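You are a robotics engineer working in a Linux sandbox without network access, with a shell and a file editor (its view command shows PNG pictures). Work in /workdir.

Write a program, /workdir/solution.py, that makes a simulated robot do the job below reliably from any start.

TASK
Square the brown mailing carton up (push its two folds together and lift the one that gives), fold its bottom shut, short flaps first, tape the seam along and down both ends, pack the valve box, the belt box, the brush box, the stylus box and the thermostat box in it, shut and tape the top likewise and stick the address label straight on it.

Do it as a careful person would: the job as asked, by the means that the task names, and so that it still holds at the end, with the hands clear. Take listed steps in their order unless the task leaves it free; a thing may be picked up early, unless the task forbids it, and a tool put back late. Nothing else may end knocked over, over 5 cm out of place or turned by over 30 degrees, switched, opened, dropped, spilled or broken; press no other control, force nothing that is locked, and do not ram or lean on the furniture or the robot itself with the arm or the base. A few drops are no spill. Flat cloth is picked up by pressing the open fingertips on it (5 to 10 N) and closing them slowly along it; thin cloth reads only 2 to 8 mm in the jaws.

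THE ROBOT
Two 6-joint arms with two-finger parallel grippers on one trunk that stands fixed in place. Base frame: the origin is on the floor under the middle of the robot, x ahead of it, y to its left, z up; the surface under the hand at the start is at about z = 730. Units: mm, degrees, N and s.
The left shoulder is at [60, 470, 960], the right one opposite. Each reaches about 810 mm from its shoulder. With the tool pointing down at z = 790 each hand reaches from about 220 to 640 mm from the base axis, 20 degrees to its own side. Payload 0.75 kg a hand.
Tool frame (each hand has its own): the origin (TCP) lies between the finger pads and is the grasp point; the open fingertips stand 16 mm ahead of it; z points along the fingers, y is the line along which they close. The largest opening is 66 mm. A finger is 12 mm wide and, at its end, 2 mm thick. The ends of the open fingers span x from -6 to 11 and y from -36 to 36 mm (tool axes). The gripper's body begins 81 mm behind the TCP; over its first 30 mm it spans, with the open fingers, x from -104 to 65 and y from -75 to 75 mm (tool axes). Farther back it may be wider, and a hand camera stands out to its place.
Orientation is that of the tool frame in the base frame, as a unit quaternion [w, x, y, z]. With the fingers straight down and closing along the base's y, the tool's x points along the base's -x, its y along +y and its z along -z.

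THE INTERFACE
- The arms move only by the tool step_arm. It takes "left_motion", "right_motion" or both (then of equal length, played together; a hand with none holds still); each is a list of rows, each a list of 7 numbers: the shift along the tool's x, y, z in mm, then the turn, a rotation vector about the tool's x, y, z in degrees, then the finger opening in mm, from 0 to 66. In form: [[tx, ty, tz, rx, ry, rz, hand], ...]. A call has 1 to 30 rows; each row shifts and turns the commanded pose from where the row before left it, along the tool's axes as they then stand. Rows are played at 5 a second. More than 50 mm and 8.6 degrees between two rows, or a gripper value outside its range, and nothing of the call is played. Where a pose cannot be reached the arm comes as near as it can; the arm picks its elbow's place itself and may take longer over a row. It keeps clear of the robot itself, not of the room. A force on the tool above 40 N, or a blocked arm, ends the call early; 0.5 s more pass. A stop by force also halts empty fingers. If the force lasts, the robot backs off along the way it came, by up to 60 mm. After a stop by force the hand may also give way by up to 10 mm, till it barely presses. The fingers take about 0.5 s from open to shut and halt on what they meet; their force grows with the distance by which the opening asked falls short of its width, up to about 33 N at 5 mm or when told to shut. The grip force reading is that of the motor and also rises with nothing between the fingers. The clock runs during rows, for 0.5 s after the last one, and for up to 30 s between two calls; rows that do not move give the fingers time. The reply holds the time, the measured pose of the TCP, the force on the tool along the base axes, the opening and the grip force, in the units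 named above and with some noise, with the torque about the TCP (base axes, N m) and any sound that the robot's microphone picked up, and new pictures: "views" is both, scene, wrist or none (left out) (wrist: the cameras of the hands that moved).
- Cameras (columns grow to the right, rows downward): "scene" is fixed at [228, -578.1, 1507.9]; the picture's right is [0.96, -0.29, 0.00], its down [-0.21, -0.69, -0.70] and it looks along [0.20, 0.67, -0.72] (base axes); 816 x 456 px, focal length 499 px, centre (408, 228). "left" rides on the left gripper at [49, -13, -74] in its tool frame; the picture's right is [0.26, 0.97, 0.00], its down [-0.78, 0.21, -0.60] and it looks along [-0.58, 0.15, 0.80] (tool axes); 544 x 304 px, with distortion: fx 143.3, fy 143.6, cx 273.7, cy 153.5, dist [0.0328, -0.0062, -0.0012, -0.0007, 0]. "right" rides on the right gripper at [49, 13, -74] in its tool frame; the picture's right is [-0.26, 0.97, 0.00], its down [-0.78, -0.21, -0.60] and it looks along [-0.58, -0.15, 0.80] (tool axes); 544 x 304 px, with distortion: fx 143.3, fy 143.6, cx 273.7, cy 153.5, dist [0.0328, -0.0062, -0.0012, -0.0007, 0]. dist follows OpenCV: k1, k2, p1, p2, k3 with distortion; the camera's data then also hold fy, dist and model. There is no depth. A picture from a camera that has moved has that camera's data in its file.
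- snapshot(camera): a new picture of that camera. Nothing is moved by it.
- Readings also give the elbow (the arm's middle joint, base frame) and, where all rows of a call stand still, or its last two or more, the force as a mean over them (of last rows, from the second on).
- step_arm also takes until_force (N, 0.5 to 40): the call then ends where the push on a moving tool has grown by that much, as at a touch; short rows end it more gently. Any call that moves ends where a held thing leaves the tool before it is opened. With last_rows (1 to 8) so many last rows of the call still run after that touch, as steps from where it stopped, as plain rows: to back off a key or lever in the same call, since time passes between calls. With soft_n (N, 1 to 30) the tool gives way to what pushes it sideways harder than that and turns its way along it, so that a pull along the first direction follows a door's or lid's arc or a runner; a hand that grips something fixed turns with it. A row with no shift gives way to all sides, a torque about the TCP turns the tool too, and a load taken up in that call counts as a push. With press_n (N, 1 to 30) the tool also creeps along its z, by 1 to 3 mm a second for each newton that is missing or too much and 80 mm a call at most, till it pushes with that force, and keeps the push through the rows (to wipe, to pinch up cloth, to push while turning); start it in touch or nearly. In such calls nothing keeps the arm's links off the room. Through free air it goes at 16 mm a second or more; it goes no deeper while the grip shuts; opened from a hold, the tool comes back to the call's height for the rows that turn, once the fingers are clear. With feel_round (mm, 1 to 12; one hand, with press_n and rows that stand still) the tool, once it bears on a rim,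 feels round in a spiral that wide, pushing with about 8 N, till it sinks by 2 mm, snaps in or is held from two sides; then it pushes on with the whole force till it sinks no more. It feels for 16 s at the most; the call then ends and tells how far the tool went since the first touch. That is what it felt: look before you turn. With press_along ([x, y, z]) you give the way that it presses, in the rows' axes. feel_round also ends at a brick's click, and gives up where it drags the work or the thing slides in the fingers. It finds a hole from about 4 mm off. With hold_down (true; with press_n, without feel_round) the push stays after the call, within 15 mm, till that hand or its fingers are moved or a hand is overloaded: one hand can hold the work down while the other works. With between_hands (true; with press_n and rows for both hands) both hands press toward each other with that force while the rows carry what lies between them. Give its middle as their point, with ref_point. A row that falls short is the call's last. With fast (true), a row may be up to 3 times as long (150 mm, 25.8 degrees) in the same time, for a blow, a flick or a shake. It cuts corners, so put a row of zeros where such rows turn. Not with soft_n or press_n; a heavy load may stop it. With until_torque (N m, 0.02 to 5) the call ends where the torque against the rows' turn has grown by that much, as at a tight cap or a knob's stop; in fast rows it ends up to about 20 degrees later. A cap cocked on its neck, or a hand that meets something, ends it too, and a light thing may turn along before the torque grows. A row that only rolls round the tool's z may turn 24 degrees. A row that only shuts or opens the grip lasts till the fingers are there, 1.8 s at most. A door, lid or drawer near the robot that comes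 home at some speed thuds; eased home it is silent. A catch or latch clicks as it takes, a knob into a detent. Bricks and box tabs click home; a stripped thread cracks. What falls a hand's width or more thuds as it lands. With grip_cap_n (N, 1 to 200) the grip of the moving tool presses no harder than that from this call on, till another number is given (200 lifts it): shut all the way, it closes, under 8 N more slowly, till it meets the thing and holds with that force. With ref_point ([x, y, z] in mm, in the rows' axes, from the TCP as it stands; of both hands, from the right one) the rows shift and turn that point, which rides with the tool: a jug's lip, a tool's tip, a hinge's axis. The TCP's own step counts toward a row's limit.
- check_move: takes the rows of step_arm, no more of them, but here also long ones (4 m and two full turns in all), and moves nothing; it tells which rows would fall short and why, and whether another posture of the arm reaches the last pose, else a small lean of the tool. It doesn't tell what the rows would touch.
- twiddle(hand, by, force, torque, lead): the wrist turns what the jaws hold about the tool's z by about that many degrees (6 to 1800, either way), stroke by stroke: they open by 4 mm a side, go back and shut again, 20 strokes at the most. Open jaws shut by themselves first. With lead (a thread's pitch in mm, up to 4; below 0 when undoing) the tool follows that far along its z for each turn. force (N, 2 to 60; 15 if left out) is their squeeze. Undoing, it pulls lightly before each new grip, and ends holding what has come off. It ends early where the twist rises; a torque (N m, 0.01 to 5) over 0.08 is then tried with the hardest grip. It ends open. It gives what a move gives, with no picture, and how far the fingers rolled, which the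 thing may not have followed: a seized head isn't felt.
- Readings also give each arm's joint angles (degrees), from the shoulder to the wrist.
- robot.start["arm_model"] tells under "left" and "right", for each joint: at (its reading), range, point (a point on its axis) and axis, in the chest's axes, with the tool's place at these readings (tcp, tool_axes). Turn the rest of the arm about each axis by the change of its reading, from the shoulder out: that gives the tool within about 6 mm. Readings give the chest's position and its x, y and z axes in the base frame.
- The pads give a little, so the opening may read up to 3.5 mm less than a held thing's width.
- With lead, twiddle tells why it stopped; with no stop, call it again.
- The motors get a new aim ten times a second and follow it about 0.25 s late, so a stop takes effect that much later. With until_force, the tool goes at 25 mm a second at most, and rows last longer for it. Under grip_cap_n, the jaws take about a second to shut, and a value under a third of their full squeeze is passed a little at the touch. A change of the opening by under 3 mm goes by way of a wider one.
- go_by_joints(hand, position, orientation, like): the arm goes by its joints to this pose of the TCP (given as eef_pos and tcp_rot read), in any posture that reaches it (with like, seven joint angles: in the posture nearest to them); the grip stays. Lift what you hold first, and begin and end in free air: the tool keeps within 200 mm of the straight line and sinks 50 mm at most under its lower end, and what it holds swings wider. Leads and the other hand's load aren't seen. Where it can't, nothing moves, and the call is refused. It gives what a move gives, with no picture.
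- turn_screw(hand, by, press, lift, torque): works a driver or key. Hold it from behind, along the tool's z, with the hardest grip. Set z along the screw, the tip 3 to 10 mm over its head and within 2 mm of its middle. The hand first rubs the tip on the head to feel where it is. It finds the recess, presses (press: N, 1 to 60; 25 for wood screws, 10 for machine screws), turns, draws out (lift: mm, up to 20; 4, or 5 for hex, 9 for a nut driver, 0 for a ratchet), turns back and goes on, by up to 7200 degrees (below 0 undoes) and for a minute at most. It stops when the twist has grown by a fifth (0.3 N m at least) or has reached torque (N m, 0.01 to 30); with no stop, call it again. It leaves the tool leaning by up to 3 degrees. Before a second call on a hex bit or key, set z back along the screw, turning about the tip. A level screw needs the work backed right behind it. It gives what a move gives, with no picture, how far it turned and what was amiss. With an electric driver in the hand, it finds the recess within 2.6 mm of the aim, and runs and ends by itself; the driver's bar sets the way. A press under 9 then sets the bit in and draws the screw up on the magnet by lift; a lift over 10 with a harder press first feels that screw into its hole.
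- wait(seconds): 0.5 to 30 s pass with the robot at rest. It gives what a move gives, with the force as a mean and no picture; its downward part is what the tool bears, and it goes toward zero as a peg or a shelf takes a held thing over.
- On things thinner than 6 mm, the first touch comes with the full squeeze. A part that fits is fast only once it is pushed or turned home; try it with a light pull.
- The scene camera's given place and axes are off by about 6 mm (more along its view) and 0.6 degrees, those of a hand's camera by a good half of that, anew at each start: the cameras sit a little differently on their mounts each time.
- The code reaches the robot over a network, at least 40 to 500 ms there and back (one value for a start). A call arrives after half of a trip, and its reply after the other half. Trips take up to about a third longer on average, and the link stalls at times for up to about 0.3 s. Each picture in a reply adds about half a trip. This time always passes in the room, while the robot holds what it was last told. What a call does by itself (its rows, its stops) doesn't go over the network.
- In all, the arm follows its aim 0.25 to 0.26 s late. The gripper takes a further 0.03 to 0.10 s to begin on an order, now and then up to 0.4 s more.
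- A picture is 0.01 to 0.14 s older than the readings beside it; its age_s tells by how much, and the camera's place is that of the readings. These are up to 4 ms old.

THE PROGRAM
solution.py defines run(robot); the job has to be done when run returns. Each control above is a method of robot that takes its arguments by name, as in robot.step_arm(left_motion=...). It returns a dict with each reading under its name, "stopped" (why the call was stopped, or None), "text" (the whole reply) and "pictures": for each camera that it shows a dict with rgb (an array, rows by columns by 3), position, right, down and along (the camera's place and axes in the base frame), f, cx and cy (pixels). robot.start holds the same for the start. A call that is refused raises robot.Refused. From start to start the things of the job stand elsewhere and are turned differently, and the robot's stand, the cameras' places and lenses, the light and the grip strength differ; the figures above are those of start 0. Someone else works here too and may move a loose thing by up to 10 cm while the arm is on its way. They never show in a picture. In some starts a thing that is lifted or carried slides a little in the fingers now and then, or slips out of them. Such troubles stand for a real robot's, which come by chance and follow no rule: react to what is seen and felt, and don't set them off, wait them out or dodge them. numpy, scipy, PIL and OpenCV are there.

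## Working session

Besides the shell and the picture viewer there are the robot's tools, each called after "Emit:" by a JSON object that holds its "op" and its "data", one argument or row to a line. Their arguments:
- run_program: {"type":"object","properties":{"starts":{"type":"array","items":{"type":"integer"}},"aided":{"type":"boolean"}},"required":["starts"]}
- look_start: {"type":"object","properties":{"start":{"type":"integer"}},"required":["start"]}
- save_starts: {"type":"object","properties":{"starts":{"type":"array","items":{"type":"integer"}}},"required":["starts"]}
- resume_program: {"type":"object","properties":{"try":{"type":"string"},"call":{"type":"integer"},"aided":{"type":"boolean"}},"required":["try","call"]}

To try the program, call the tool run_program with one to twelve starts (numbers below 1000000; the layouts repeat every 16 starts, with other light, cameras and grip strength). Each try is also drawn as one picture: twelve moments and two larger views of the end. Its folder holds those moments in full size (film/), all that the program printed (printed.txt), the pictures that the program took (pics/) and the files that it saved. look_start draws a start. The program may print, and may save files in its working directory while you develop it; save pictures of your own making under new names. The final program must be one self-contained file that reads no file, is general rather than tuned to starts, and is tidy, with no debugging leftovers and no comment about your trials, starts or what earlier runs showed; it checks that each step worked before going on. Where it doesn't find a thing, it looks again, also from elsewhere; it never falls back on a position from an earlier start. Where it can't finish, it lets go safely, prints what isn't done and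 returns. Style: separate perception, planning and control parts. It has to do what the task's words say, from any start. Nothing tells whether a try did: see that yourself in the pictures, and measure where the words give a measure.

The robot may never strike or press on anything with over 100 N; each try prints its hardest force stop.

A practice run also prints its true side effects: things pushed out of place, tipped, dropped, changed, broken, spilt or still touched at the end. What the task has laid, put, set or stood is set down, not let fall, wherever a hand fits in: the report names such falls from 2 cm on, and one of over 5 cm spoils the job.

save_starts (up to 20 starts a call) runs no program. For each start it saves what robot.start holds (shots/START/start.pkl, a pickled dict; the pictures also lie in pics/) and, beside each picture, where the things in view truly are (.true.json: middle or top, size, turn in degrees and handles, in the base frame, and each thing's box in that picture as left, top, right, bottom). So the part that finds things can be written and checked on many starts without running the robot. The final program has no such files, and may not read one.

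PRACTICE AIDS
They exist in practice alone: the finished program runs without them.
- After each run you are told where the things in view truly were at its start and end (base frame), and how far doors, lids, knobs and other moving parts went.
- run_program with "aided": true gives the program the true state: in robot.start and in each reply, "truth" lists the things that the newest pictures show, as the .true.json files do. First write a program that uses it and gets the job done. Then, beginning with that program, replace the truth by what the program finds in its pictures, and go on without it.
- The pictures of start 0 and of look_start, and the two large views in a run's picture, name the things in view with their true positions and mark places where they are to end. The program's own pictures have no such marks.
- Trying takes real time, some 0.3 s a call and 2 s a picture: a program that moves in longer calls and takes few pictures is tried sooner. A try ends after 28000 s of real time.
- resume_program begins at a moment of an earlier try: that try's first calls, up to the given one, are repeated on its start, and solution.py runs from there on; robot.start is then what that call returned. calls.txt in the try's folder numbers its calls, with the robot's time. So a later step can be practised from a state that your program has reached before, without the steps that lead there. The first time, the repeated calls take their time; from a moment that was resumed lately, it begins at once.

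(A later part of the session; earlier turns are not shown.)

```bash
cd /workdir; ls; wc -l src/*.py; ls dev; cat solution.py
```

```text
crop.py
dev
last.sh
mont.py
ov.py
pics
rep.sh
runs
shots
solution.py
src
start0
viz
  134 src/a_geometry.py
  221 src/b_control.py
  275 src/c1_vision.py
  141 src/c2_eyes.py
  135 src/d1_layout.py
  496 src/d2_moves.py
  209 src/e_job.py
 1611 total
__pycache__
cal_005_start0.pkl
cal_005_start3.pkl
calls.py
data.py
dry.py
dry2.py
dry3.py
edgefit.py
exp.py
full.py
gunlog.py
lg.py
lib.py
off.py
pics.py
rig0.pkl
rig1.pkl
rig10.pkl
rig11.pkl
rig12.pkl
rig13.pkl
rig14.pkl
rig15.pkl
rig2.pkl
rig3.pkl
rig4.pkl
rig5.pkl
rig6.pkl
rig7.pkl
rig8.pkl
rig9.pkl
s_gun.py
s_tape.py
st.pkl
sub.py
t_base.py
t_box.py
t_cal.py
t_cal2.py
t_design.py
t_det.py
t_free.py
t_geo.py
t_gunik.py
t_id.py
t_leaf.py
t_mould.py
t_press.py
t_r.py
t_room.py
t_seg.py
t_stiff.py
t_survey.py
t_table.py
t_things.py
t_worlds.py
t_wr.py
tails.py
unfold.py
x_tape1.py
import sys; sys.path.insert(0,'/workdir/dev')
from full import *
run=runner(pics=('held','valve','thermostat','c','e'))
```

```bash
cd /workdir; cat src/a_geometry.py src/b_control.py
```

```text
import numpy as np
import cv2
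from scipy.spatial import ConvexHull
from scipy.spatial.transform import Rotation


# ======================================================================================
# Geometry and kinematics (mm, degrees, N; base frame unless told otherwise)
# ======================================================================================

def vec(*a):
    return np.array(a, float)


X, Y, Z = np.eye(3)


def unit(v):
    return np.asarray(v, float) / np.linalg.norm(v)


def cos_sin(angle):
    return np.cos(np.radians(angle)), np.sin(np.radians(angle))


def heading(angle):
    return vec(*cos_sin(angle), 0)


def bearing(v):
    return np.degrees(np.arctan2(v[1], v[0]))


def wrap(angle, period=360.0):
    return (angle + period / 2) % period - period / 2


def rx(angle):
    c, s = cos_sin(angle)
    return np.array([[1, 0, 0], [0, c, -s], [0, s, c]])


def ry(angle):
    c, s = cos_sin(angle)
    return np.array([[c, 0, s], [0, 1, 0], [-s, 0, c]])


def rz(angle):
    c, s = cos_sin(angle)
    return np.array([[c, -s, 0], [s, c, 0], [0, 0, 1]])


def rot(rotvec):
    return cv2.Rodrigues(np.radians(np.asarray(rotvec, float)))[0]


def rotvec(R):
    return Rotation.from_matrix(R).as_rotvec(degrees=True)


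def cross(a, b):
    return vec(a[1] * b[2] - a[2] * b[1], a[2] * b[0] - a[0] * b[2], a[0] * b[1] - a[1] * b[0])


def pointing(yaw, pitch, roll=0.0):
    """Tool axes with the fingers toward `yaw`, `pitch` below level; at roll 0 they close sideways."""
    return rz(yaw) @ ry(90 + pitch) @ rz(roll)


SIDE = {'left': 1, 'right': -1}
JOINT_LOW = vec(-175, -104, 2, -175, -105, -175)
JOINT_HIGH = vec(175, 70, 178, 175, 126, 175)
JOINT_SIGN = {'left': vec(-1, 1, 1, -1, 1, -1), 'right': np.ones(6)}
UPPER_ARM, FOREARM, WRIST_TO_TCP = vec(60, 0, 300), 300.0, 200.0


def shoulder(hand):
    return vec(60, 470 * SIDE[hand], 960)


def chain(hand, q):
    """Points and directions of the six joint axes, and the tool pose."""
    R1 = rz(q[0])
    R2 = R1 @ ry(q[1])
    R3 = R2 @ ry(q[2])
    R4 = R3 @ rz(q[3])
    R6 = R4 @ ry(q[4]) @ rz(q[5])
    base = shoulder(hand)
    elbow = base + R2 @ UPPER_ARM
    wrist = elbow + FOREARM * R3[:, 2]
    points = np.array([base, base, elbow, wrist, wrist, wrist])
    axes = np.array([Z, R1[:, 1], R1[:, 1], R3[:, 2], R4[:, 1], R6[:, 2]])
    return points, axes, wrist + WRIST_TO_TCP * R6[:, 2], R6


def forward(hand, q):
    return chain(hand, q)[2:]


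def postures(hand, p, R):
    """All joint vectors (elbow up) that put the tool at this pose; the wrist's roll may lie beyond its stops."""
    w = p - WRIST_TO_TCP * R[:, 2] - shoulder(hand)
    upper, d = np.linalg.norm(UPPER_ARM), np.linalg.norm(w)
    if not 60 < d < upper + FOREARM - 1:
        return []
    crook = np.degrees(np.arctan2(UPPER_ARM[0], UPPER_ARM[2]))
    q1 = bearing(w)
    q2 = np.degrees(np.arctan2(np.hypot(w[0], w[1]), w[2])
                    - np.arccos((upper ** 2 + d ** 2 - FOREARM ** 2) / (2 * upper * d))) - crook
    q3 = 180 + crook - np.degrees(np.arccos((upper ** 2 + FOREARM ** 2 - d ** 2) / (2 * upper * FOREARM)))
    M = (rz(q1) @ ry(q2 + q3)).T @ R
    found = []
    for s in (1, -1):
        q = vec(q1, q2, q3, bearing(s * M[:2, 2]), s * np.degrees(np.arccos(np.clip(M[2, 2], -1, 1))),
                bearing((-s * M[2, 0], s * M[2, 1])))
        if (q >= JOINT_LOW)[:5].all() and (q <= JOINT_HIGH)[:5].all():
            found.append(q)
    return found


def inverse(hand, p, R, near=vec(0, 0, 90, 0, 60, 0)):
    found = (vec(*q[:5], near[5] + wrap(q[5] - near[5])) for q in postures(hand, p, R))
    return min(found, key=lambda q: np.abs(q - near)[3:].sum(), default=None)


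def read_pose(reply, hand):
    w, x, y, z = reply[hand + '_tcp_rot']
    return vec(*reply[hand + '_eef_pos']), Rotation.from_quat([x, y, z, w]).as_matrix()


def read_joints(reply, hand):
    coarse = vec(*reply[hand + '_joint angles'])[[0, 1, 3, 4, 5, 6]] * JOINT_SIGN[hand]
    fine = inverse(hand, *read_pose(reply, hand), coarse)
    return fine if fine is not None and np.abs(fine - coarse).max() < 1 else coarse
# ======================================================================================
# Control: true poses and wanted forces are turned into rows for the soft, sagging arms
# ======================================================================================

STIFFNESS = np.radians(vec(43, 265, 227, 10, 37, 10.4))     # N m per degree of each joint
FRICTION = vec(0.22, 0.57, 0.45, 0.17, 0.11, 0.33)          # degrees by which a joint stops short
UNCARRIED = (0.7, 0.8, 0.1)                                 # kg that sag at elbow, wrist and hand
FINGERTIP = vec(0, 0, 16)
NO_FORCE = np.zeros(3)


class Trouble(Exception):
    """A step did not come off."""


class Way:
    """A way point: the tool's point `at` goes to `p` and pushes there with the force `push`."""

    def __init__(self, p, R, grip=None, push=NO_FORCE, at=np.zeros(3)):
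        self.R, self.grip, self.push, self.at = R, grip, np.asarray(push, float), at
        self.p = np.asarray(p, float)

    def point(self, at):
        return self.p + self.R @ (at - self.at)

    def toward(self, goal, share):
        start = self.point(goal.at)
        return Way(start + share * (goal.p - start), self.R @ rot(share * rotvec(self.R.T @ goal.R)),
                   goal.grip, self.push + share * (goal.push - self.push), goal.at)

    def moved(self, shift=NO_FORCE, grip=None, push=NO_FORCE):
        return Way(self.p + shift, self.R, grip, push, self.at)

    @property
    def tcp(self):
        return self.p - self.R @ self.at


class Place:
    """Where a thing stands: its origin and the way its first axis points."""

    def __init__(self, origin, yaw):
        self.origin, self.yaw, self.R = np.asarray(origin, float), float(yaw), rz(yaw)

    def point(self, *local):
        return self.origin + self.R @ vec(*local)

    def local(self, point):
        return (point - self.origin) @ self.R

    def shifted(self, *local, turn=0.0):
        return Place(self.point(*local), self.yaw + turn)

    def toward(self, other, share):
        return Place(self.origin + share * (other.origin - self.origin), self.yaw + share * wrap(other.yaw - self.yaw))

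    def gap(self, other, radius=100.0):
        """By how much a point `radius` from the origin differs, at most, between the two places."""
        return np.linalg.norm((self.origin - other.origin)[:2]) + radius * abs(np.radians(wrap(self.yaw - other.yaw)))

    def way(self, local, R, grip=None, push=NO_FORCE, at=FINGERTIP):
        return Way(self.point(*local), self.R @ R, grip, self.R @ push, at)


class Arm:
    """One arm's calibration, what it was last told, and the model of its sag and friction."""

    def __init__(self, hand):
        self.hand = hand
        self.offset = np.zeros(6)       # true joint angles less the read ones
        self.bias = np.zeros(6)         # what the sag model was seen to miss
        self.drag = np.zeros(6)         # the way in which each joint last slid
        self.load = (0.0, np.zeros(3))  # mass and centre of what the hand carries
        self.grip = 66.0
        self.q = self.aim = self.command = None

    def lead(self, q, way, drag):
        """By how much the motors must be told to go beyond q to get there and push as wanted."""
        points, axes, tcp, R = chain(self.hand, q)
        loads = [(points[2], 9.81 * UNCARRIED[0] * Z, 2), (points[3], 9.81 * UNCARRIED[1] * Z, 3),
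                 (tcp - 100 * R[:, 2], 9.81 * UNCARRIED[2] * Z, 6),
                 (tcp + R @ self.load[1], 9.81 * self.load[0] * Z, 6), (tcp + R @ way.at, way.push, 6)]
        torque = np.zeros(6)
        for place, force, joints in loads:
            torque[:joints] += (np.cross(place - points, force) * axes).sum(1)[:joints] / 1000
        return torque / STIFFNESS + drag * FRICTION + self.bias

    def rows(self, steps):
        """Rows for a list of (joint angles, way point), each with the state that it leaves."""
        q, drag, command, grip, out = self.q, self.drag, self.command, self.grip, []
        for q_next, way in steps:
            drag = np.clip(drag + (q_next - q) / 0.25, -1, 1)
            q, grip = q_next, grip if way.grip is None else float(way.grip)
            p, R = forward(self.hand, q - self.offset + self.lead(q, way, drag))
            shift, turn = command[1].T @ (p - command[0]), rotvec(command[1].T @ R)
            shift *= min(1, 49.5 / max(np.linalg.norm(shift), 1e-9))
            turn *= min(1, 8.5 / max(np.linalg.norm(turn), 1e-9))
            command = (command[0] + command[1] @ shift, command[1] @ rot(turn))
            out.append(([float(v) for v in (*shift, *turn, grip)], (q, way, drag, command, grip)))
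        return out

    def within_stops(self, q):
        return vec(*q[:5], self.offset[5] + np.clip(q[5] - self.offset[5], -173, 173))

    def solve(self, ways):
        q, steps = self.q, []
        for way in ways:
            q_next = inverse(self.hand, way.tcp, way.R, q)
            if q_next is None or np.abs(q_next - q).max() > 45:
                raise Trouble(f'the {self.hand} hand cannot reach {way.p.round()}')
            q = self.within_stops(q_next)
            steps.append((q, way))
        return steps


class Body:
    """Both arms and the link to the robot."""

    def __init__(self, robot):
        self.robot, self.reply = robot, robot.start
        self.arms = {hand: Arm(hand) for hand in SIDE}
        self.sounds = []

    def joints(self, hand):
        return read_joints(self.reply, hand) + self.arms[hand].offset

    def where(self, hand, at=np.zeros(3)):
        """The measured true pose, as a way point of the tool's point `at`."""
        p, R = forward(hand, self.joints(hand))
        return Way(p + R @ at, R, at=at)

    def aim(self, hand):
        return self.arms[hand].aim

    def width(self, hand):
        return self.reply[hand + '_grip_width']

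    def force(self, hand):
        return vec(*self.reply.get(hand + '_mean force', self.reply[hand + '_force']))

    def anchor(self, hand, q=None):
        """Gives the arm an absolute command, so that the rows after it start from a known one."""
        arm = self.arms[hand]
        now = self.joints(hand)
        q = now if q is None else q
        arm.q, arm.aim = q, Way(*forward(hand, q))
        arm.drag, arm.bias = np.clip((q - now) / 0.25, -1, 1), np.zeros(6)
        told = q - arm.offset + arm.lead(q, arm.aim, arm.drag)
        arm.command = p, R = forward(hand, told)
        x, y, z, w = Rotation.from_matrix(R).as_quat()
        like = np.insert(told * JOINT_SIGN[hand], 2, 0.0)
        self.reply = self.robot.go_by_joints(hand=hand, position=p.tolist(), orientation=[w, x, y, z],
                                             like=like.tolist())

    def play(self, steps, still=0, **options):
        """Plays (joint angles, way point) steps of one or both arms together."""
        count = max(len(s) for s in steps.values()) + still
        rows = {hand: self.arms[hand].rows(s + s[-1:] * (count - len(s))) for hand, s in steps.items()}
        for first in range(0, count, 30):
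            part = {hand: r[first:first + 30] for hand, r in rows.items()}
            self.reply = self.robot.step_arm(**{hand + '_motion': [row for row, _ in r] for hand, r in part.items()},
                                             **options)
            self.sounds += self.reply.get('heard', '').replace(',', ' ').split()
            for hand, r in part.items():
                arm = self.arms[hand]
                arm.q, arm.aim, arm.drag, arm.command, arm.grip = r[-1][1]
            if self.reply['stopped']:
                for hand in part:
                    arm = self.arms[hand]
                    arm.q, arm.aim, arm.command = self.joints(hand), self.where(hand), read_pose(self.reply, hand)
                raise Trouble(self.reply['stopped'])

    def move(self, speed=30.0, turn=6.0, still=0, **paths):
        """Straight moves through way points, given by hand; the two hands keep in step."""
        paths = {hand: [w] if isinstance(w, Way) else w for hand, w in paths.items()}
        last = {hand: self.arms[hand].aim for hand in paths}
        fine = {hand: [] for hand in paths}
        for goals in zip(*paths.values()):
            pairs = [(last[hand], goal) for hand, goal in zip(paths, goals)]
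            count = max(int(np.ceil(max(np.linalg.norm(b.p - a.point(b.at)) / speed,
                                        np.linalg.norm(b.tcp - a.tcp) / 40,
                                        np.linalg.norm(rotvec(a.R.T @ b.R)) / turn,
                                        np.linalg.norm(b.push - a.push) / 4, 1e-3))) for a, b in pairs)
            for hand, (a, b) in zip(paths, pairs):
                fine[hand] += [a.toward(b, (i + 1) / count) for i in range(count)]
                last[hand] = b
        self.play({hand: self.arms[hand].solve(ways) for hand, ways in fine.items()}, still)

    def swing(self, grip=None, **goals):
        """Moves in free air, straight in the joints, to joint angles given by hand."""
        count = 1
        while True:
            steps = {}
            for hand, goal in goals.items():
                start = self.arms[hand].q
                path = [start + (goal - start) * i / count for i in range(count + 1)]
                steps[hand] = [(q, Way(*forward(hand, q), grip)) for q in path]
            excess = max(max(np.linalg.norm(b.p - a.p) / 42, np.linalg.norm(rotvec(a.R.T @ b.R)) / 7.5,
                             np.abs(qb - qa).max() / 12)
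                         for s in steps.values() for (qa, a), (qb, b) in zip(s, s[1:]))
            if excess <= 1:
                return self.play({hand: s[1:] for hand, s in steps.items()})
            count = max(count + 1, int(count * excess))

    def wait(self, seconds):
        self.reply = self.robot.wait(seconds=seconds)

    def settle(self, *hands, within=1.5, tries=2):
        """In free air: takes out what the arms are seen to lie off their aims."""
        for _ in range(tries):
            off = [hand for hand in hands
                   if np.linalg.norm(self.where(hand, self.aim(hand).at).p - self.aim(hand).p) > within]
            if not off:
                return
            for hand in off:
                arm = self.arms[hand]
                miss = arm.q - self.joints(hand)
                miss[np.abs(miss) < 0.07] = 0
                arm.bias = np.clip(arm.bias + miss, -4, 4)
                arm.drag = np.where(miss * arm.drag < 0, 0.8 * np.sign(miss), arm.drag)
            self.play({hand: [(self.arms[hand].q, self.aim(hand))] for hand in off})
```

```bash
cd /workdir; cat src/d2_moves.py
```

```text
# ======================================================================================
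# Planning, part 2: the steps of the job, as way points in the frames of the things
# ======================================================================================

HANDS = {'left': -1, 'right': 1}        # the end of the carton at which each hand works
PARK = {'left': vec(-20, -25, 95, 0, 80, 0), 'right': vec(-15, -25, 95, 0, 80, 0)}

# Where each box goes in the carton (u, v), how far along it the fingers hold it, and the pitch that fits the hand in.
SLOTS = {'valve': (-50, 36, 20, 96), 'belt': (54, 32, 18, 98), 'brush': (-60, -36, 16, 101),
         'stylus': (64, -36, 12, 105), 'thermostat': (5, -36, 0, 79)}

TIP_EDGE = vec(-6, 0, 16)
GUN_TO_TOOL = pointing(0, 90, 180)
GUN_GRIP, GUN_ROLLER, GUN_RIM, GUN_MASS = vec(-44, -17.5, 22), vec(141, -48, 29), vec(141, -48, 0), vec(25, 0, 29)
GUN_READY = vec(0, -25, 105, 0, -10, 0)
GUN_BULK = np.vstack([drum(38, 11, 52, (4, 54))[::3], block((-157, 153), (-60, -6), (4, 54))])


def on_gun(point):
    """A point of the held tape gun, in the tool's frame."""
    return (point - GUN_GRIP) @ GUN_TO_TOOL


def pinch_height(size):
    return size[2] - min(size[2] - 9, 18)


def ease(hand, way):
    """How far, in degrees, the arm stays from its stops and from being straight at this way point."""
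    return max((min(q[4], q[2] - 35, (JOINT_HIGH - q).min(), (q - JOINT_LOW).min()) for q in postures(hand, way.tcp, way.R)), default=-99)


class Moves:
    """The hands' motions for each step, given where the things are."""

    def __init__(self, body, room):
        self.body, self.room, self.gun_path = body, room, None

    def travel(self, grip=None, **goals):
        for leg in self.room.route({hand: arm.q for hand, arm in self.body.arms.items()}, goals):
            self.body.swing(grip, **leg)

    def carrying(self, hand, mass=0.0, centre=np.zeros(3), points=np.zeros((0, 3))):
        self.body.arms[hand].load, self.room.carried[hand] = (mass, centre), points

    def approach(self, grip=None, wrist_up=(), **ways):
        """Swings to way points in free air; the hands named in `wrist_up` bend their wrists the other way."""
        goals = {}
        for hand, way in ways.items():
            found = [q for q in postures(hand, way.tcp, way.R) if (q[4] < 0) == (hand in wrist_up)]
            if not found:
                raise Trouble(f'the {hand} hand cannot reach {way.p.round()}')
            goals[hand] = self.body.arms[hand].within_stops(found[0])
        self.travel(grip, **goals)

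    def park(self, *hands):
        self.travel(**{hand: PARK[hand] for hand in hands or HANDS})

    def withdraw(self):
        """After a mishap: both hands go back along their fingers and up, and start afresh from there."""
        for hand in HANDS:
            for back, up in (12, 8), (0, 50), (0, 50), (0, 50), (0, 50), (0, 50):
                now = self.body.aim(hand)
                if now.p[2] < TABLE_Z + 310:
                    try:
                        self.body.move(**{hand: now.moved(up * Z - back * now.R[:, 2])}, speed=20)
                    except Trouble:
                        continue
            self.body.anchor(hand)

    def both(self, make, *specs, hands=HANDS, **options):
        self.body.move(**{hand: [make(HANDS[hand], *spec) for spec in specs] for hand in hands}, **options)

    def enter(self, make, *spec, hands=HANDS, wrist_up=()):
        self.approach(make(1, *spec).grip, wrist_up, **{hand: make(HANDS[hand], *spec) for hand in hands})

    def gaze(self, aside=0, distance=260, pitch=58, **targets):
        """Points the hand cameras, fingers shut, at these points: from the shoulders' side, or from `aside` of it."""
        ways = {}
        for hand, target in targets.items():
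            yaw = bearing(target - shoulder(hand)) - SIDE[hand] * aside
            options = (Way(target - distance * R[:, 2], R) for R in (pointing(yaw, pitch + more) for more in (0, -10, 10, -20, 20, 30)))
            ways[hand] = max(options, key=lambda way: min(ease(hand, way), 12))
        self.approach(0, **ways)
        self.body.wait(0.5)

    # ---- the flat carton; its frame is in its middle and its folds lie 190 mm to either side ----

    def slide_flat(self, flat, goal, last_look):
        """Presses on the flat carton with both hands and draws it over the table."""
        def finger(end, place, z, push=0.0, drag=NO_FORCE):
            way = place.way((100 * end - 30, 0, z), pointing(90 + 90 * end, 66), 0)
            return way.moved(push=drag - push * Z)

        via = self.room.detour(flat, goal)
        self.enter(finger, flat, 150)
        self.both(finger, (flat, 35))
        self.body.settle('left', 'right', within=3)
        last_look()
        self.both(finger, (flat, 12), (flat, 9, 4), speed=8)
        for start, end in (flat, via), (via, goal):
            drag = 2.2 * (end.origin - start.origin) / max(start.gap(end), 15)
            self.both(finger, (start, 9, 4, drag), (end, 9, 4, drag), (end, 9, 4, drag), speed=10, turn=3)
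        self.both(finger, (goal, 9, 4), (goal, 14), speed=10)
        self.both(finger, (goal, 150))

    def square_up(self, flat, last_look):
        """The left hand backs the left fold, the right one pushes and lifts the right fold. It takes it well past upright,
        since the creases spring back."""
        def backstop(u, z, pitch, push=NO_FORCE):
            return flat.way((u, 0, z), pointing(0, pitch), 60, push, TIP_EDGE)

        def pusher(u, z, pitch, push=NO_FORCE):
            return flat.way((u, 0, z), pointing(180, pitch), 60, push, TIP_EDGE)

        def backing(angle, force):
            pitch = np.interp(angle, (25, 90), (75, 45))
            return backstop(-194, 12 * cos_sin(pitch)[0], pitch, vec(0.4 * force, 0, -4))

        def raising(angle, push=NO_FORCE):
            c, s = cos_sin(angle)
            return pusher(18 + 162 * c, 4 + 160 * s, np.interp(angle, (20, 70, 100, 140), (65, 55, 55, 68)), push)

        body = self.body
        self.approach(60, left=backstop(-200, 170, 75), right=pusher(210, 170, 65))
        body.move(left=backstop(-200, 22, 75), right=pusher(210, 22, 65))
        body.settle('left', 'right')
        last_look()
        body.move(left=[backstop(-193, 3, 75, -5 * Z)] * 2, right=[pusher(208, 7.5, 65), pusher(189, 7.5, 65)], speed=5)
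        self.mark('touch')
        body.move(left=[backing(0, f) for f in (5, 8, 8, 10)], speed=4,
                  right=[pusher(186, z, 65, -f * X) for z, f in ((7.5, 5), (7.5, 8), (16, 8), (22, 10))])
        self.mark('lift')
        arc = ((12, 10), (25, 7), (40, 4), (60, 2), (80, 1), (92, 1))
        body.move(left=[backing(*step) for step in arc], right=[raising(angle, -f * X) for angle, f in arc], speed=8, turn=4)
        body.move(right=raising(96, vec(-1, 0, -4)))
        self.mark('up')
        body.move(left=[backstop(-225, 40, 50), backstop(-290, 230, 50)])
        body.move(right=[raising(angle, -4 * Z) for angle in (110, 125, 140)], speed=8)
        body.wait(6)
        self.mark('bent')
        body.move(right=[raising(angle) for angle in (125, 105, 85, 65)], speed=10)
        body.move(right=pusher(160, 260, 58), speed=20)

    # ---- carrying the carton between both hands ----

    @staticmethod
    def clasp(spot, grip, spins, lift=0.2):
        """Way points of both hands' open fingertips on a spot of the end walls."""
        def make(end, centre, yaw, roll, pitches, gap, squeeze):
            G, R = rz(yaw) @ rx(roll), pointing(90 + 90 * end, pitches[end > 0], spins[end > 0])
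            return Way(centre + G @ (spot + end * (113.5 + gap) * X), G @ R,
                       grip, -end * squeeze * G[:, 0] + lift / 2 * squeeze * Z, FINGERTIP)
        return make

    def stand_on_head(self, tube, goal):
        """Lifts the lying tube by its end walls and stands it on its top flaps."""
        hands = self.clasp(vec(0, -23, 5), 40, (0, 0))
        start, end = tube.origin + 83.5 * Z, goal.origin + 131.5 * Z
        middle = vec(*(start + end)[:2] / 2, 905)
        low, level = (20, 25), (0, 0)
        self.enter(hands, start + 130 * Z, tube.yaw, 0, low, 45, 0, wrist_up=['left'])
        self.both(hands, (start, tube.yaw, 0, low, 25, 0))
        self.body.settle('left', 'right', within=3)
        self.both(hands, (start, tube.yaw, 0, low, 0, 0), (start, tube.yaw, 0, low, 0, 7), speed=6)
        self.both(hands, (start + 50 * Z, tube.yaw, 0, low, 0, 7), (middle, (tube.yaw + goal.yaw) / 2, -45, (0, 0), 0, 7),
                  (end + 30 * Z, goal.yaw, -90, level, 0, 7), speed=15, turn=5)
        self.both(hands, (end - 2 * Z, goal.yaw, -90, level, 0, 7), speed=5)
        self.both(hands, (end - 2 * Z, goal.yaw, -90, level, 0, 0), (end, goal.yaw, -90, level, 25, 0), speed=8)
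        self.both(hands, (end + 130 * Z, goal.yaw, -90, level, 35, 0))

    def turn_over(self, carton, goal):
        """Lifts the carton off its top flaps and sets it down on its taped bottom."""
        hands = self.clasp(vec(0, 0, -10), 60, (0, 180))
        start, end = carton.origin + 131.5 * Z, goal.origin + 52.5 * Z
        middle = vec(*(start + end)[:2] / 2, 950)
        low, level, steep = (15, 35), (0, 0), (-48, -42)
        self.enter(hands, start + 80 * Z, carton.yaw, 0, (5, 30), 30, 0, wrist_up=['left'])
        self.both(hands, (start, carton.yaw, 0, low, 22, 0))
        self.body.settle('left', 'right', within=3)
        self.both(hands, (start, carton.yaw, 0, low, 0, 0), (start, carton.yaw, 0, low, 0, 7), speed=6)
        self.both(hands, (start + 30 * Z, carton.yaw, 0, (10, 30), 0, 7), (middle, goal.yaw, 0, level, 0, 7),
                  (middle, goal.yaw, 90, level, 0, 7), (middle, goal.yaw, 180, level, 0, 7),
                  (end + 25 * Z, goal.yaw, 180, steep, 0, 7), speed=15, turn=5)
        self.both(hands, (end - 2 * Z, goal.yaw, 180, steep, 0, 7), speed=5)
        self.both(hands, (end - 2 * Z, goal.yaw, 180, steep, 0, 0), (end, goal.yaw, 180, steep, 30, 0), speed=8)
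        self.both(hands, (end + 150 * Z, goal.yaw, 180, steep, 45, 0))

    def carry(self, carton, goal, loaded):
        """Moves the standing carton by its end walls: the empty one just clear of the table, the loaded one sliding."""
        hands = self.clasp(np.zeros(3), 60, (0, 0), 0.1 if loaded else 0.2)
        height, lift, pitches, squeeze = (66, 0, (32, 54), 6) if loaded else (140, 12, (22, 48), 7)
        start, end = carton.origin + height * Z, goal.origin + height * Z
        self.enter(hands, start + 110 * Z, carton.yaw, 0, (10, 45), 35, 0, wrist_up=['left'])
        self.both(hands, (start, carton.yaw, 0, pitches, 22, 0))
        self.body.settle('left', 'right', within=3)
        self.both(hands, (start, carton.yaw, 0, pitches, 0, 0), (start, carton.yaw, 0, pitches, 0, squeeze), speed=6)
        self.both(hands, (start + lift * Z, carton.yaw, 0, pitches, 0, squeeze), (end + lift * Z, goal.yaw, 0, pitches, 0, squeeze),
                  speed=10, turn=3)
        self.both(hands, (end - 2 * Z, goal.yaw, 0, pitches, 0, squeeze), (end - 2 * Z, goal.yaw, 0, pitches, 0, 0), speed=5)
        self.both(hands, (end, goal.yaw, 0, pitches, 15, 0), speed=8)
        self.both(hands, (end + 90 * Z, goal.yaw, 0, (10, 45), 25, 0))

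    # ---- flaps; `rim` has its origin in the middle of the opening, level with the long flaps' hinges ----

    def flare_long_flaps(self, rim, angle):
        """Bends both long flaps outward, which makes room for the hands between them."""
        def finger(end, v, z, push=NO_FORCE):
            return rim.way((-12 - 20 * end, -end * v, z), pointing(90 + 90 * end, 48, 90 + 90 * end), 0, push)

        def on_flap(end, angle, push):
            c, s = cos_sin(angle)
            return finger(end, 81.5 + 60 * s - 4 * c, 60 * c + 4 * s, push * vec(0, -end * c, -s))

        self.enter(finger, 60, 105)
        self.both(finger, (60, 60), speed=20)
        self.both(on_flap, (0, 0), (25, 1), speed=10)
        self.both(on_flap, (50, 1.5), speed=10)
        self.both(on_flap, ((50 + angle) / 2, 2), (angle, 2), speed=10)
        self.body.wait(3)
        self.mark('flared')
        self.both(on_flap, (0.7 * angle, 0), (0.4 * angle, 0), speed=15)
        self.both(finger, (100, 110))

    def fold_short_flaps(self, rim, loaded):
        """Folds both short flaps far beyond level and holds them there, so that they spring back to about level.
        In the loaded carton the tall boxes stop the left one early."""
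        def finger(end, u, z, pitch, push=NO_FORCE):
            return rim.way((end * u, 0, z), rx(12 * (end > 0)) @ pointing(90 + 90 * end, pitch, 90 + 90 * end), 30, push)

        def on_flap(end, angle, push):
            angle = min(angle, {-1: 130 if loaded else 145, 1: 154 if loaded else 158}[end])
            c, s = cos_sin(angle)
            return finger(end, 111.5 - 50 * s + 5 * c, -3.5 + 50 * c + 5 * s, np.interp(angle, (0, 90, 140), (60, 68, 76)),
                          -push * vec(end * c, 0, s))

        self.enter(finger, 145, 110, 60)
        self.both(finger, (135, 50, 60), speed=20)
        self.body.settle('left', 'right', within=3)
        self.both(on_flap, (0, 0), (30, 1.5), (60, 2.5), (90, 3), (115, 3.5), (140, 4), (160, 4), speed=9)
        self.body.wait(9)
        self.mark('short')
        self.both(on_flap, (90, 0), (55, 0), speed=15)
        self.both(finger, (110, 115, 60))

    def fold_long_flaps(self, rim, loaded):
        """Lifts the flared long flaps and creases them shut; they spring about half way back.
        On the loaded carton the left hand first lies across its short flap, and the hands take turns."""
        def finger(end, v, z, push=NO_FORCE):
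            R = pointing(max(170, 95 - rim.yaw), 50, 180) if end > 0 else pointing(0, 50)
            return rim.way((-10 + 20 * loaded * (end > 0), -end * v, z), R, 0, push)

        def on_flap(end, angle, push):
            c, s = cos_sin(angle)
            v, z = (87 - 81 * s, 81 * c - 27) if angle < 0 else (81.5 - 48 * s + 5 * c, 48 * c + 5 * s)
            return finger(end, v, z, push * vec(0, end * c, -s))

        def across(z, push=0.0):
            return rim.way((-72, 28, z), pointing(0, 25), 0, -push * Z)

        if loaded:
            self.approach(0, left=across(115))
            self.body.move(left=[across(35), across(-6, 3), across(-8, 12)], speed=10)
        for hands in (['right'], ['left']) if loaded else (HANDS,):
            if hands == ['left']:
                self.body.move(left=[across(30), across(115)])
            self.enter(finger, 175, 90, hands=hands)
            self.both(finger, (175, 13), hands=hands, speed=20)
            self.both(on_flap, (-65, 0), (-45, 0), (-20, 1), (0, 1.5), (30, 2), (60, 2.5), (90, 3), (98, 6 + 3 * loaded), hands=hands, speed=11)
            self.mark('long')
        self.body.wait(8)
        self.both(on_flap, (70, 0), (30, 0), speed=15)
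        self.both(finger, (90, 100))

    def hold_shut(self, rim):
        """The left hand presses both long flaps down, a finger on either side of the seam."""
        def astride(z, push=0.0):
            return rim.way((-50, 0, z), pointing(-15, 60), 66, -push * Z)

        self.approach(66, left=astride(100))
        self.body.settle('left')
        self.body.move(left=[astride(60), astride(8, 5), astride(6, 12)], speed=10)

    # ---- the boxes ----

    def pick(self, name, box, size, last_look):
        """Takes a box across its width, and tells the jaws' width after lifting it. `size` is the box's as it lies."""
        body, (along, pitch) = self.body, SLOTS[name][2:]

        def grasp(place, height=None):
            return place.way((along, 0, height or pinch_height(size)), pointing(0, pitch))

        box = max((box.shifted(0, 0, 0, turn=turn) for turn in range(0, 360, 90 if size[0] == size[1] else 180)),
                  key=lambda place: min(ease('left', grasp(place)), ease('left', grasp(place, 180))))
        self.approach(min(size[1] + 24, 66), left=grasp(box, 180))
        body.move(left=grasp(box, 62))
        body.settle('left')
        box = last_look(box)
        body.move(left=[grasp(box, size[2] + 8), grasp(box)], speed=12)
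        body.move(left=grasp(box).moved(grip=0), still=2)
        self.carrying('left', 0.1, points=block((-75, 75), (-30, 30), [45]))
        body.move(left=grasp(box, 180))
        return body.width('left')

    def stow(self, name, size, carton):
        """Sets the held box down in its slot."""
        body, (u, v, along, pitch) = self.body, SLOTS[name]
        slot, turn = carton.shifted(u, v, 11), rx(8 * np.sign(v)) @ rz(180 * (u > 20))

        def over(height):
            return slot.way(turn @ vec(along, 0, pinch_height(size)) + height * Z, turn @ pointing(0, pitch))

        self.approach(left=over(195))
        body.move(left=over(150))
        body.settle('left')
        body.move(left=over(30), speed=20)
        self.mark(name)
        body.move(left=over(0), speed=8)
        self.carrying('left')
        body.move(left=over(0).moved(grip=min(size[1] + 10, 66)), still=2)
        body.move(left=over(190), speed=25)

    # ---- the tape gun ----

    @staticmethod
    def tipping(gun, q):
        """Steps that raise the gun's handle while its roller rests on the table, which spares the grip its weight,
        and steps that then lift the gun."""
        steps, start = [], q
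        for share, lift in [(k / 14, 0) for k in range(1, 15)] + [(1, z) for z in (4, 9, 16, 25, 45, 70, 100, 135)]:
            q = vec(*q[:3], start[3] + 55 * share, start[4] + (88 - start[4]) * share, start[5])
            for _ in range(8):
                points, axes, tcp, R = chain('right', q)
                rim = tcp + R @ on_gun(GUN_RIM)
                miss = gun.point(*GUN_RIM) - 25 * share * X + (lift + 12 * np.hypot(*R[2, :2])) * Z - rim
                q[:3] += np.degrees(np.linalg.solve(np.cross(axes[:3], rim - points[:3]).T, miss))
            steps.append((q, Way(*forward('right', q))))
        return steps[:14], steps[13:]

    def gun_grasp(self, gun):
        """The grasp on the handle, and the gun's place once held: turned a little where the wrist's roll would run out."""
        for twist in sorted(range(-12, 13), key=abs):
            held = gun.shifted(*GUN_GRIP, turn=twist).shifted(*-GUN_GRIP)
            grasp = held.way(GUN_GRIP, GUN_TO_TOOL, at=np.zeros(3))
            q = inverse('right', grasp.tcp, grasp.R)
            if q is not None and q[4] > 0 and abs(q[5] - self.body.arms['right'].offset[5]) < 172:
                return grasp, held
        raise Trouble('the tape gun is out of reach')

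    def take_gun(self, gun, last_look):
        body, arm = self.body, self.body.arms['right']
        grasp, held = self.gun_grasp(gun)
        self.approach(45, right=grasp.moved(130 * Z))
        body.move(right=grasp.moved(60 * Z))
        body.settle('right')
        last_look()
        body.move(right=grasp, speed=12)
        body.move(right=grasp.moved(grip=0), still=2)
        tip, lift = self.tipping(held, arm.q)
        self.gun_path = tip, lift = [(arm.q, grasp)] + tip, lift
        self.carrying('right', 0.3)
        body.play({'right': tip[1:]})
        self.carrying('right', 0.45, on_gun(GUN_MASS), on_gun(GUN_BULK))
        body.play({'right': lift})
        body.swing(right=vec(0, -25, 105, arm.q[3], 0, arm.q[5]))
        body.swing(right=GUN_READY)

    def put_gun_back(self):
        body, (tip, lift) = self.body, self.gun_path
        aloft = lift[-1][0]
        self.travel(right=GUN_READY)
        body.swing(right=vec(0, -25, 105, aloft[3], 0, aloft[5]))
        body.swing(right=aloft)
        body.play({'right': lift[::-1]})
        self.carrying('right', 0.3)
        body.play({'right': tip[::-1]})
        self.carrying('right')
        body.move(right=body.aim('right').moved(grip=45), still=2)
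        body.move(right=body.aim('right').moved(110 * Z), speed=20)

    def tape(self, rim, down=9.0):
        """One strip up the right wall, along the seam and down the left wall, while the left hand holds the carton.
        Tells whether the strip was heard to run in one piece."""
        body, trim, nose = self.body, np.zeros(3), on_gun(GUN_ROLLER)

        def roller(u, z, lean, along=0.0, down=0.0):
            c, s = cos_sin(lean)
            R = np.array([[s, c, 0], [0, 0, -1], [-c, s, 0]])
            return rim.way(trim + (u, 0, z + 1.5), R @ GUN_TO_TOOL, push=vec(along, 0, -down), at=nose)

        def roll(*specs, speed=5, until=lambda u, z: True, nudge=(0, 0), tries=5):
            for _ in range(tries):
                body.move(right=[roller(*spec) for spec in specs], speed=speed, turn=4)
                u, v, z = rim.local(body.where('right', nose).p)
                self.mark(f'{specs[-1]} {u:.0f} {v:.0f} {z - 1.5:.0f} {trim} {body.width("right")} {body.reply.get("heard")} {body.force("right")}')
                trim[1] = np.clip(trim[1] - 0.6 * v, -25, 25)
                if until(u, z - 1.5):
                    return
                trim[[0, 2]] += nudge
                specs = specs[-1:]
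            raise Trouble('the tape gun does not get round the corner')

        def aside(z, push=0.0):
            return rim.way((-35, 58, z), pointing(-45, 45), 0, -push * Z)

        ready = roller(180, 50, -8)
        self.travel(right=inverse('right', ready.tcp, ready.R, body.arms['right'].q))
        body.move(right=roller(152, -20, -8))
        body.move(right=roller(148, -50, -8), speed=10)
        body.settle('right', within=3)
        free = body.width('right')
        roll((126, -50, -8, -5.5))
        roll((126, -25, -8, -5.5), speed=6)
        body.sounds.clear()
        roll((126, -6, -8, -5.5), until=lambda u, z: z > -14, nudge=(0, 6))
        roll((126, -2, -8, -1), (126, 22, -8, -1), until=lambda u, z: z > 14, nudge=(0, 6), speed=7)
        roll((100, 20, -8, -1), until=lambda u, z: u < 104 and body.width('right') < free + 0.7, nudge=(-5, 3))
        trim[[0, 2]] = 0
        roll((96, 12, -8, -1, down), (60, 12, -6, -1, down), speed=7, until=lambda u, z: z > 0, tries=1)
        roll((20, 12, -5, -1, down), speed=8)
        body.move(left=[body.aim('left').moved(25 * Z), aside(30)], speed=15)
        body.move(left=aside(2, 10), speed=8)
        roll((-30, 12, 0, -0.5, down), speed=8)
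        roll((-65, 12, 17, 0, down - 1), speed=6)
        roll((-95, 12, 35, 0, down - 2), speed=6)
        roll((-112, 12, 44, 0, 4), (-126, 4, 51, 0, 2), (-128, -10, 53, 0, 2.5), speed=4,
             until=lambda u, z: u < -118 and z < 0, nudge=(-7, -3))
        trim[0] = 0
        roll((-126, -10, 53, 5, 2.5), speed=4)
        whole = 'snap' not in body.sounds and body.sounds.count('rip') >= 5
        roll((-126, -30, 53, 5, 3), speed=6)
        roll((-126, -50, 53, 5, 3), speed=6, until=lambda u, z: z < -42, nudge=(0, -7))
        trim[:] = 0
        body.move(right=roller(-126, -54, 32, 4, 3), speed=3, turn=4)
        body.move(right=[roller(-150, -52, 25), roller(-160, 30, 20), roller(-100, 70, 0)], speed=15)
        body.move(left=[aside(30), aside(110)])
        return whole

    # ---- the label ----

    def take_label(self, label, last_look):
        """Pinches the end that overhangs the feeder and peels the label off. Its first axis points away from that end."""
        def tab(x, z, grip=None):
            return label.way((x - 57, 0, z), pointing(0, 20, 90), grip)

        self.approach(30, right=tab(-30, 90))
        self.body.move(right=tab(-15, 2), speed=20)
        self.body.settle('right')
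        last_look()
        self.body.move(right=[tab(14, 2), tab(14, 2, 0)], speed=8, still=2)
        self.body.move(right=[tab(19, 25), tab(29, 55)], speed=4)
        self.body.move(right=tab(20, 130), speed=12)
        self.carrying('right', points=block((-40, 40), (-100, 100), (20, 110)))

    def lay_label(self, spot, last_look):
        """Lands the label's free end and rolls it down, so that its middle comes to `spot`."""
        body = self.body

        def pinch(u, z, grip=None):
            return spot.way((u, 0, z), pointing(180, 28, 90), grip)

        def finger(z, push=0.0):
            return spot.way((-20, 0, z), pointing(0, 50), 0, -push * Z)

        self.approach(right=pinch(19, 130))
        spot = last_look()
        body.move(right=pinch(19, 78), speed=12)
        body.settle('right')
        self.mark('a')
        body.move(right=pinch(19, 60), speed=3)
        self.mark('b')
        body.move(right=[pinch(-57 + np.sqrt(98 ** 2 - z ** 2), z) for z in (50, 40, 30, 20, 10, 6)], speed=4)
        self.mark('c')
        self.approach(0, left=finger(60))
        body.move(left=[finger(15), finger(4, 8)], speed=8)
        self.mark('d')
        body.move(right=[pinch(41, 7, 6), pinch(41, 7, 6)], still=2)
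        body.move(right=[pinch(72, 10), pinch(95, 40)], speed=4)
        self.carrying('right')
        self.mark('e')
        body.move(left=finger(50), right=pinch(110, 80))

    def rub_label(self, label):
        """Both hands stroke the label from its middle outward, lane by lane; their pulls on the carton cancel."""
        def finger(end, u, v, z, push=0.0):
            return label.way((end * u, v, z), pointing(90 + 90 * end, 47), 0, -push * Z)

        self.enter(finger, 60, 0, 70)
        self.both(finger, (26, 0, 20))
        self.body.settle('left', 'right')
        for v in 0, -26, 26:
            self.both(finger, (26, v, 12), (26, v, 2, 5), (50, v, 2, 5), (50, v, 12), speed=8)
        self.both(finger, (70, 0, 80))

    def mark(self, name):
        pass
```

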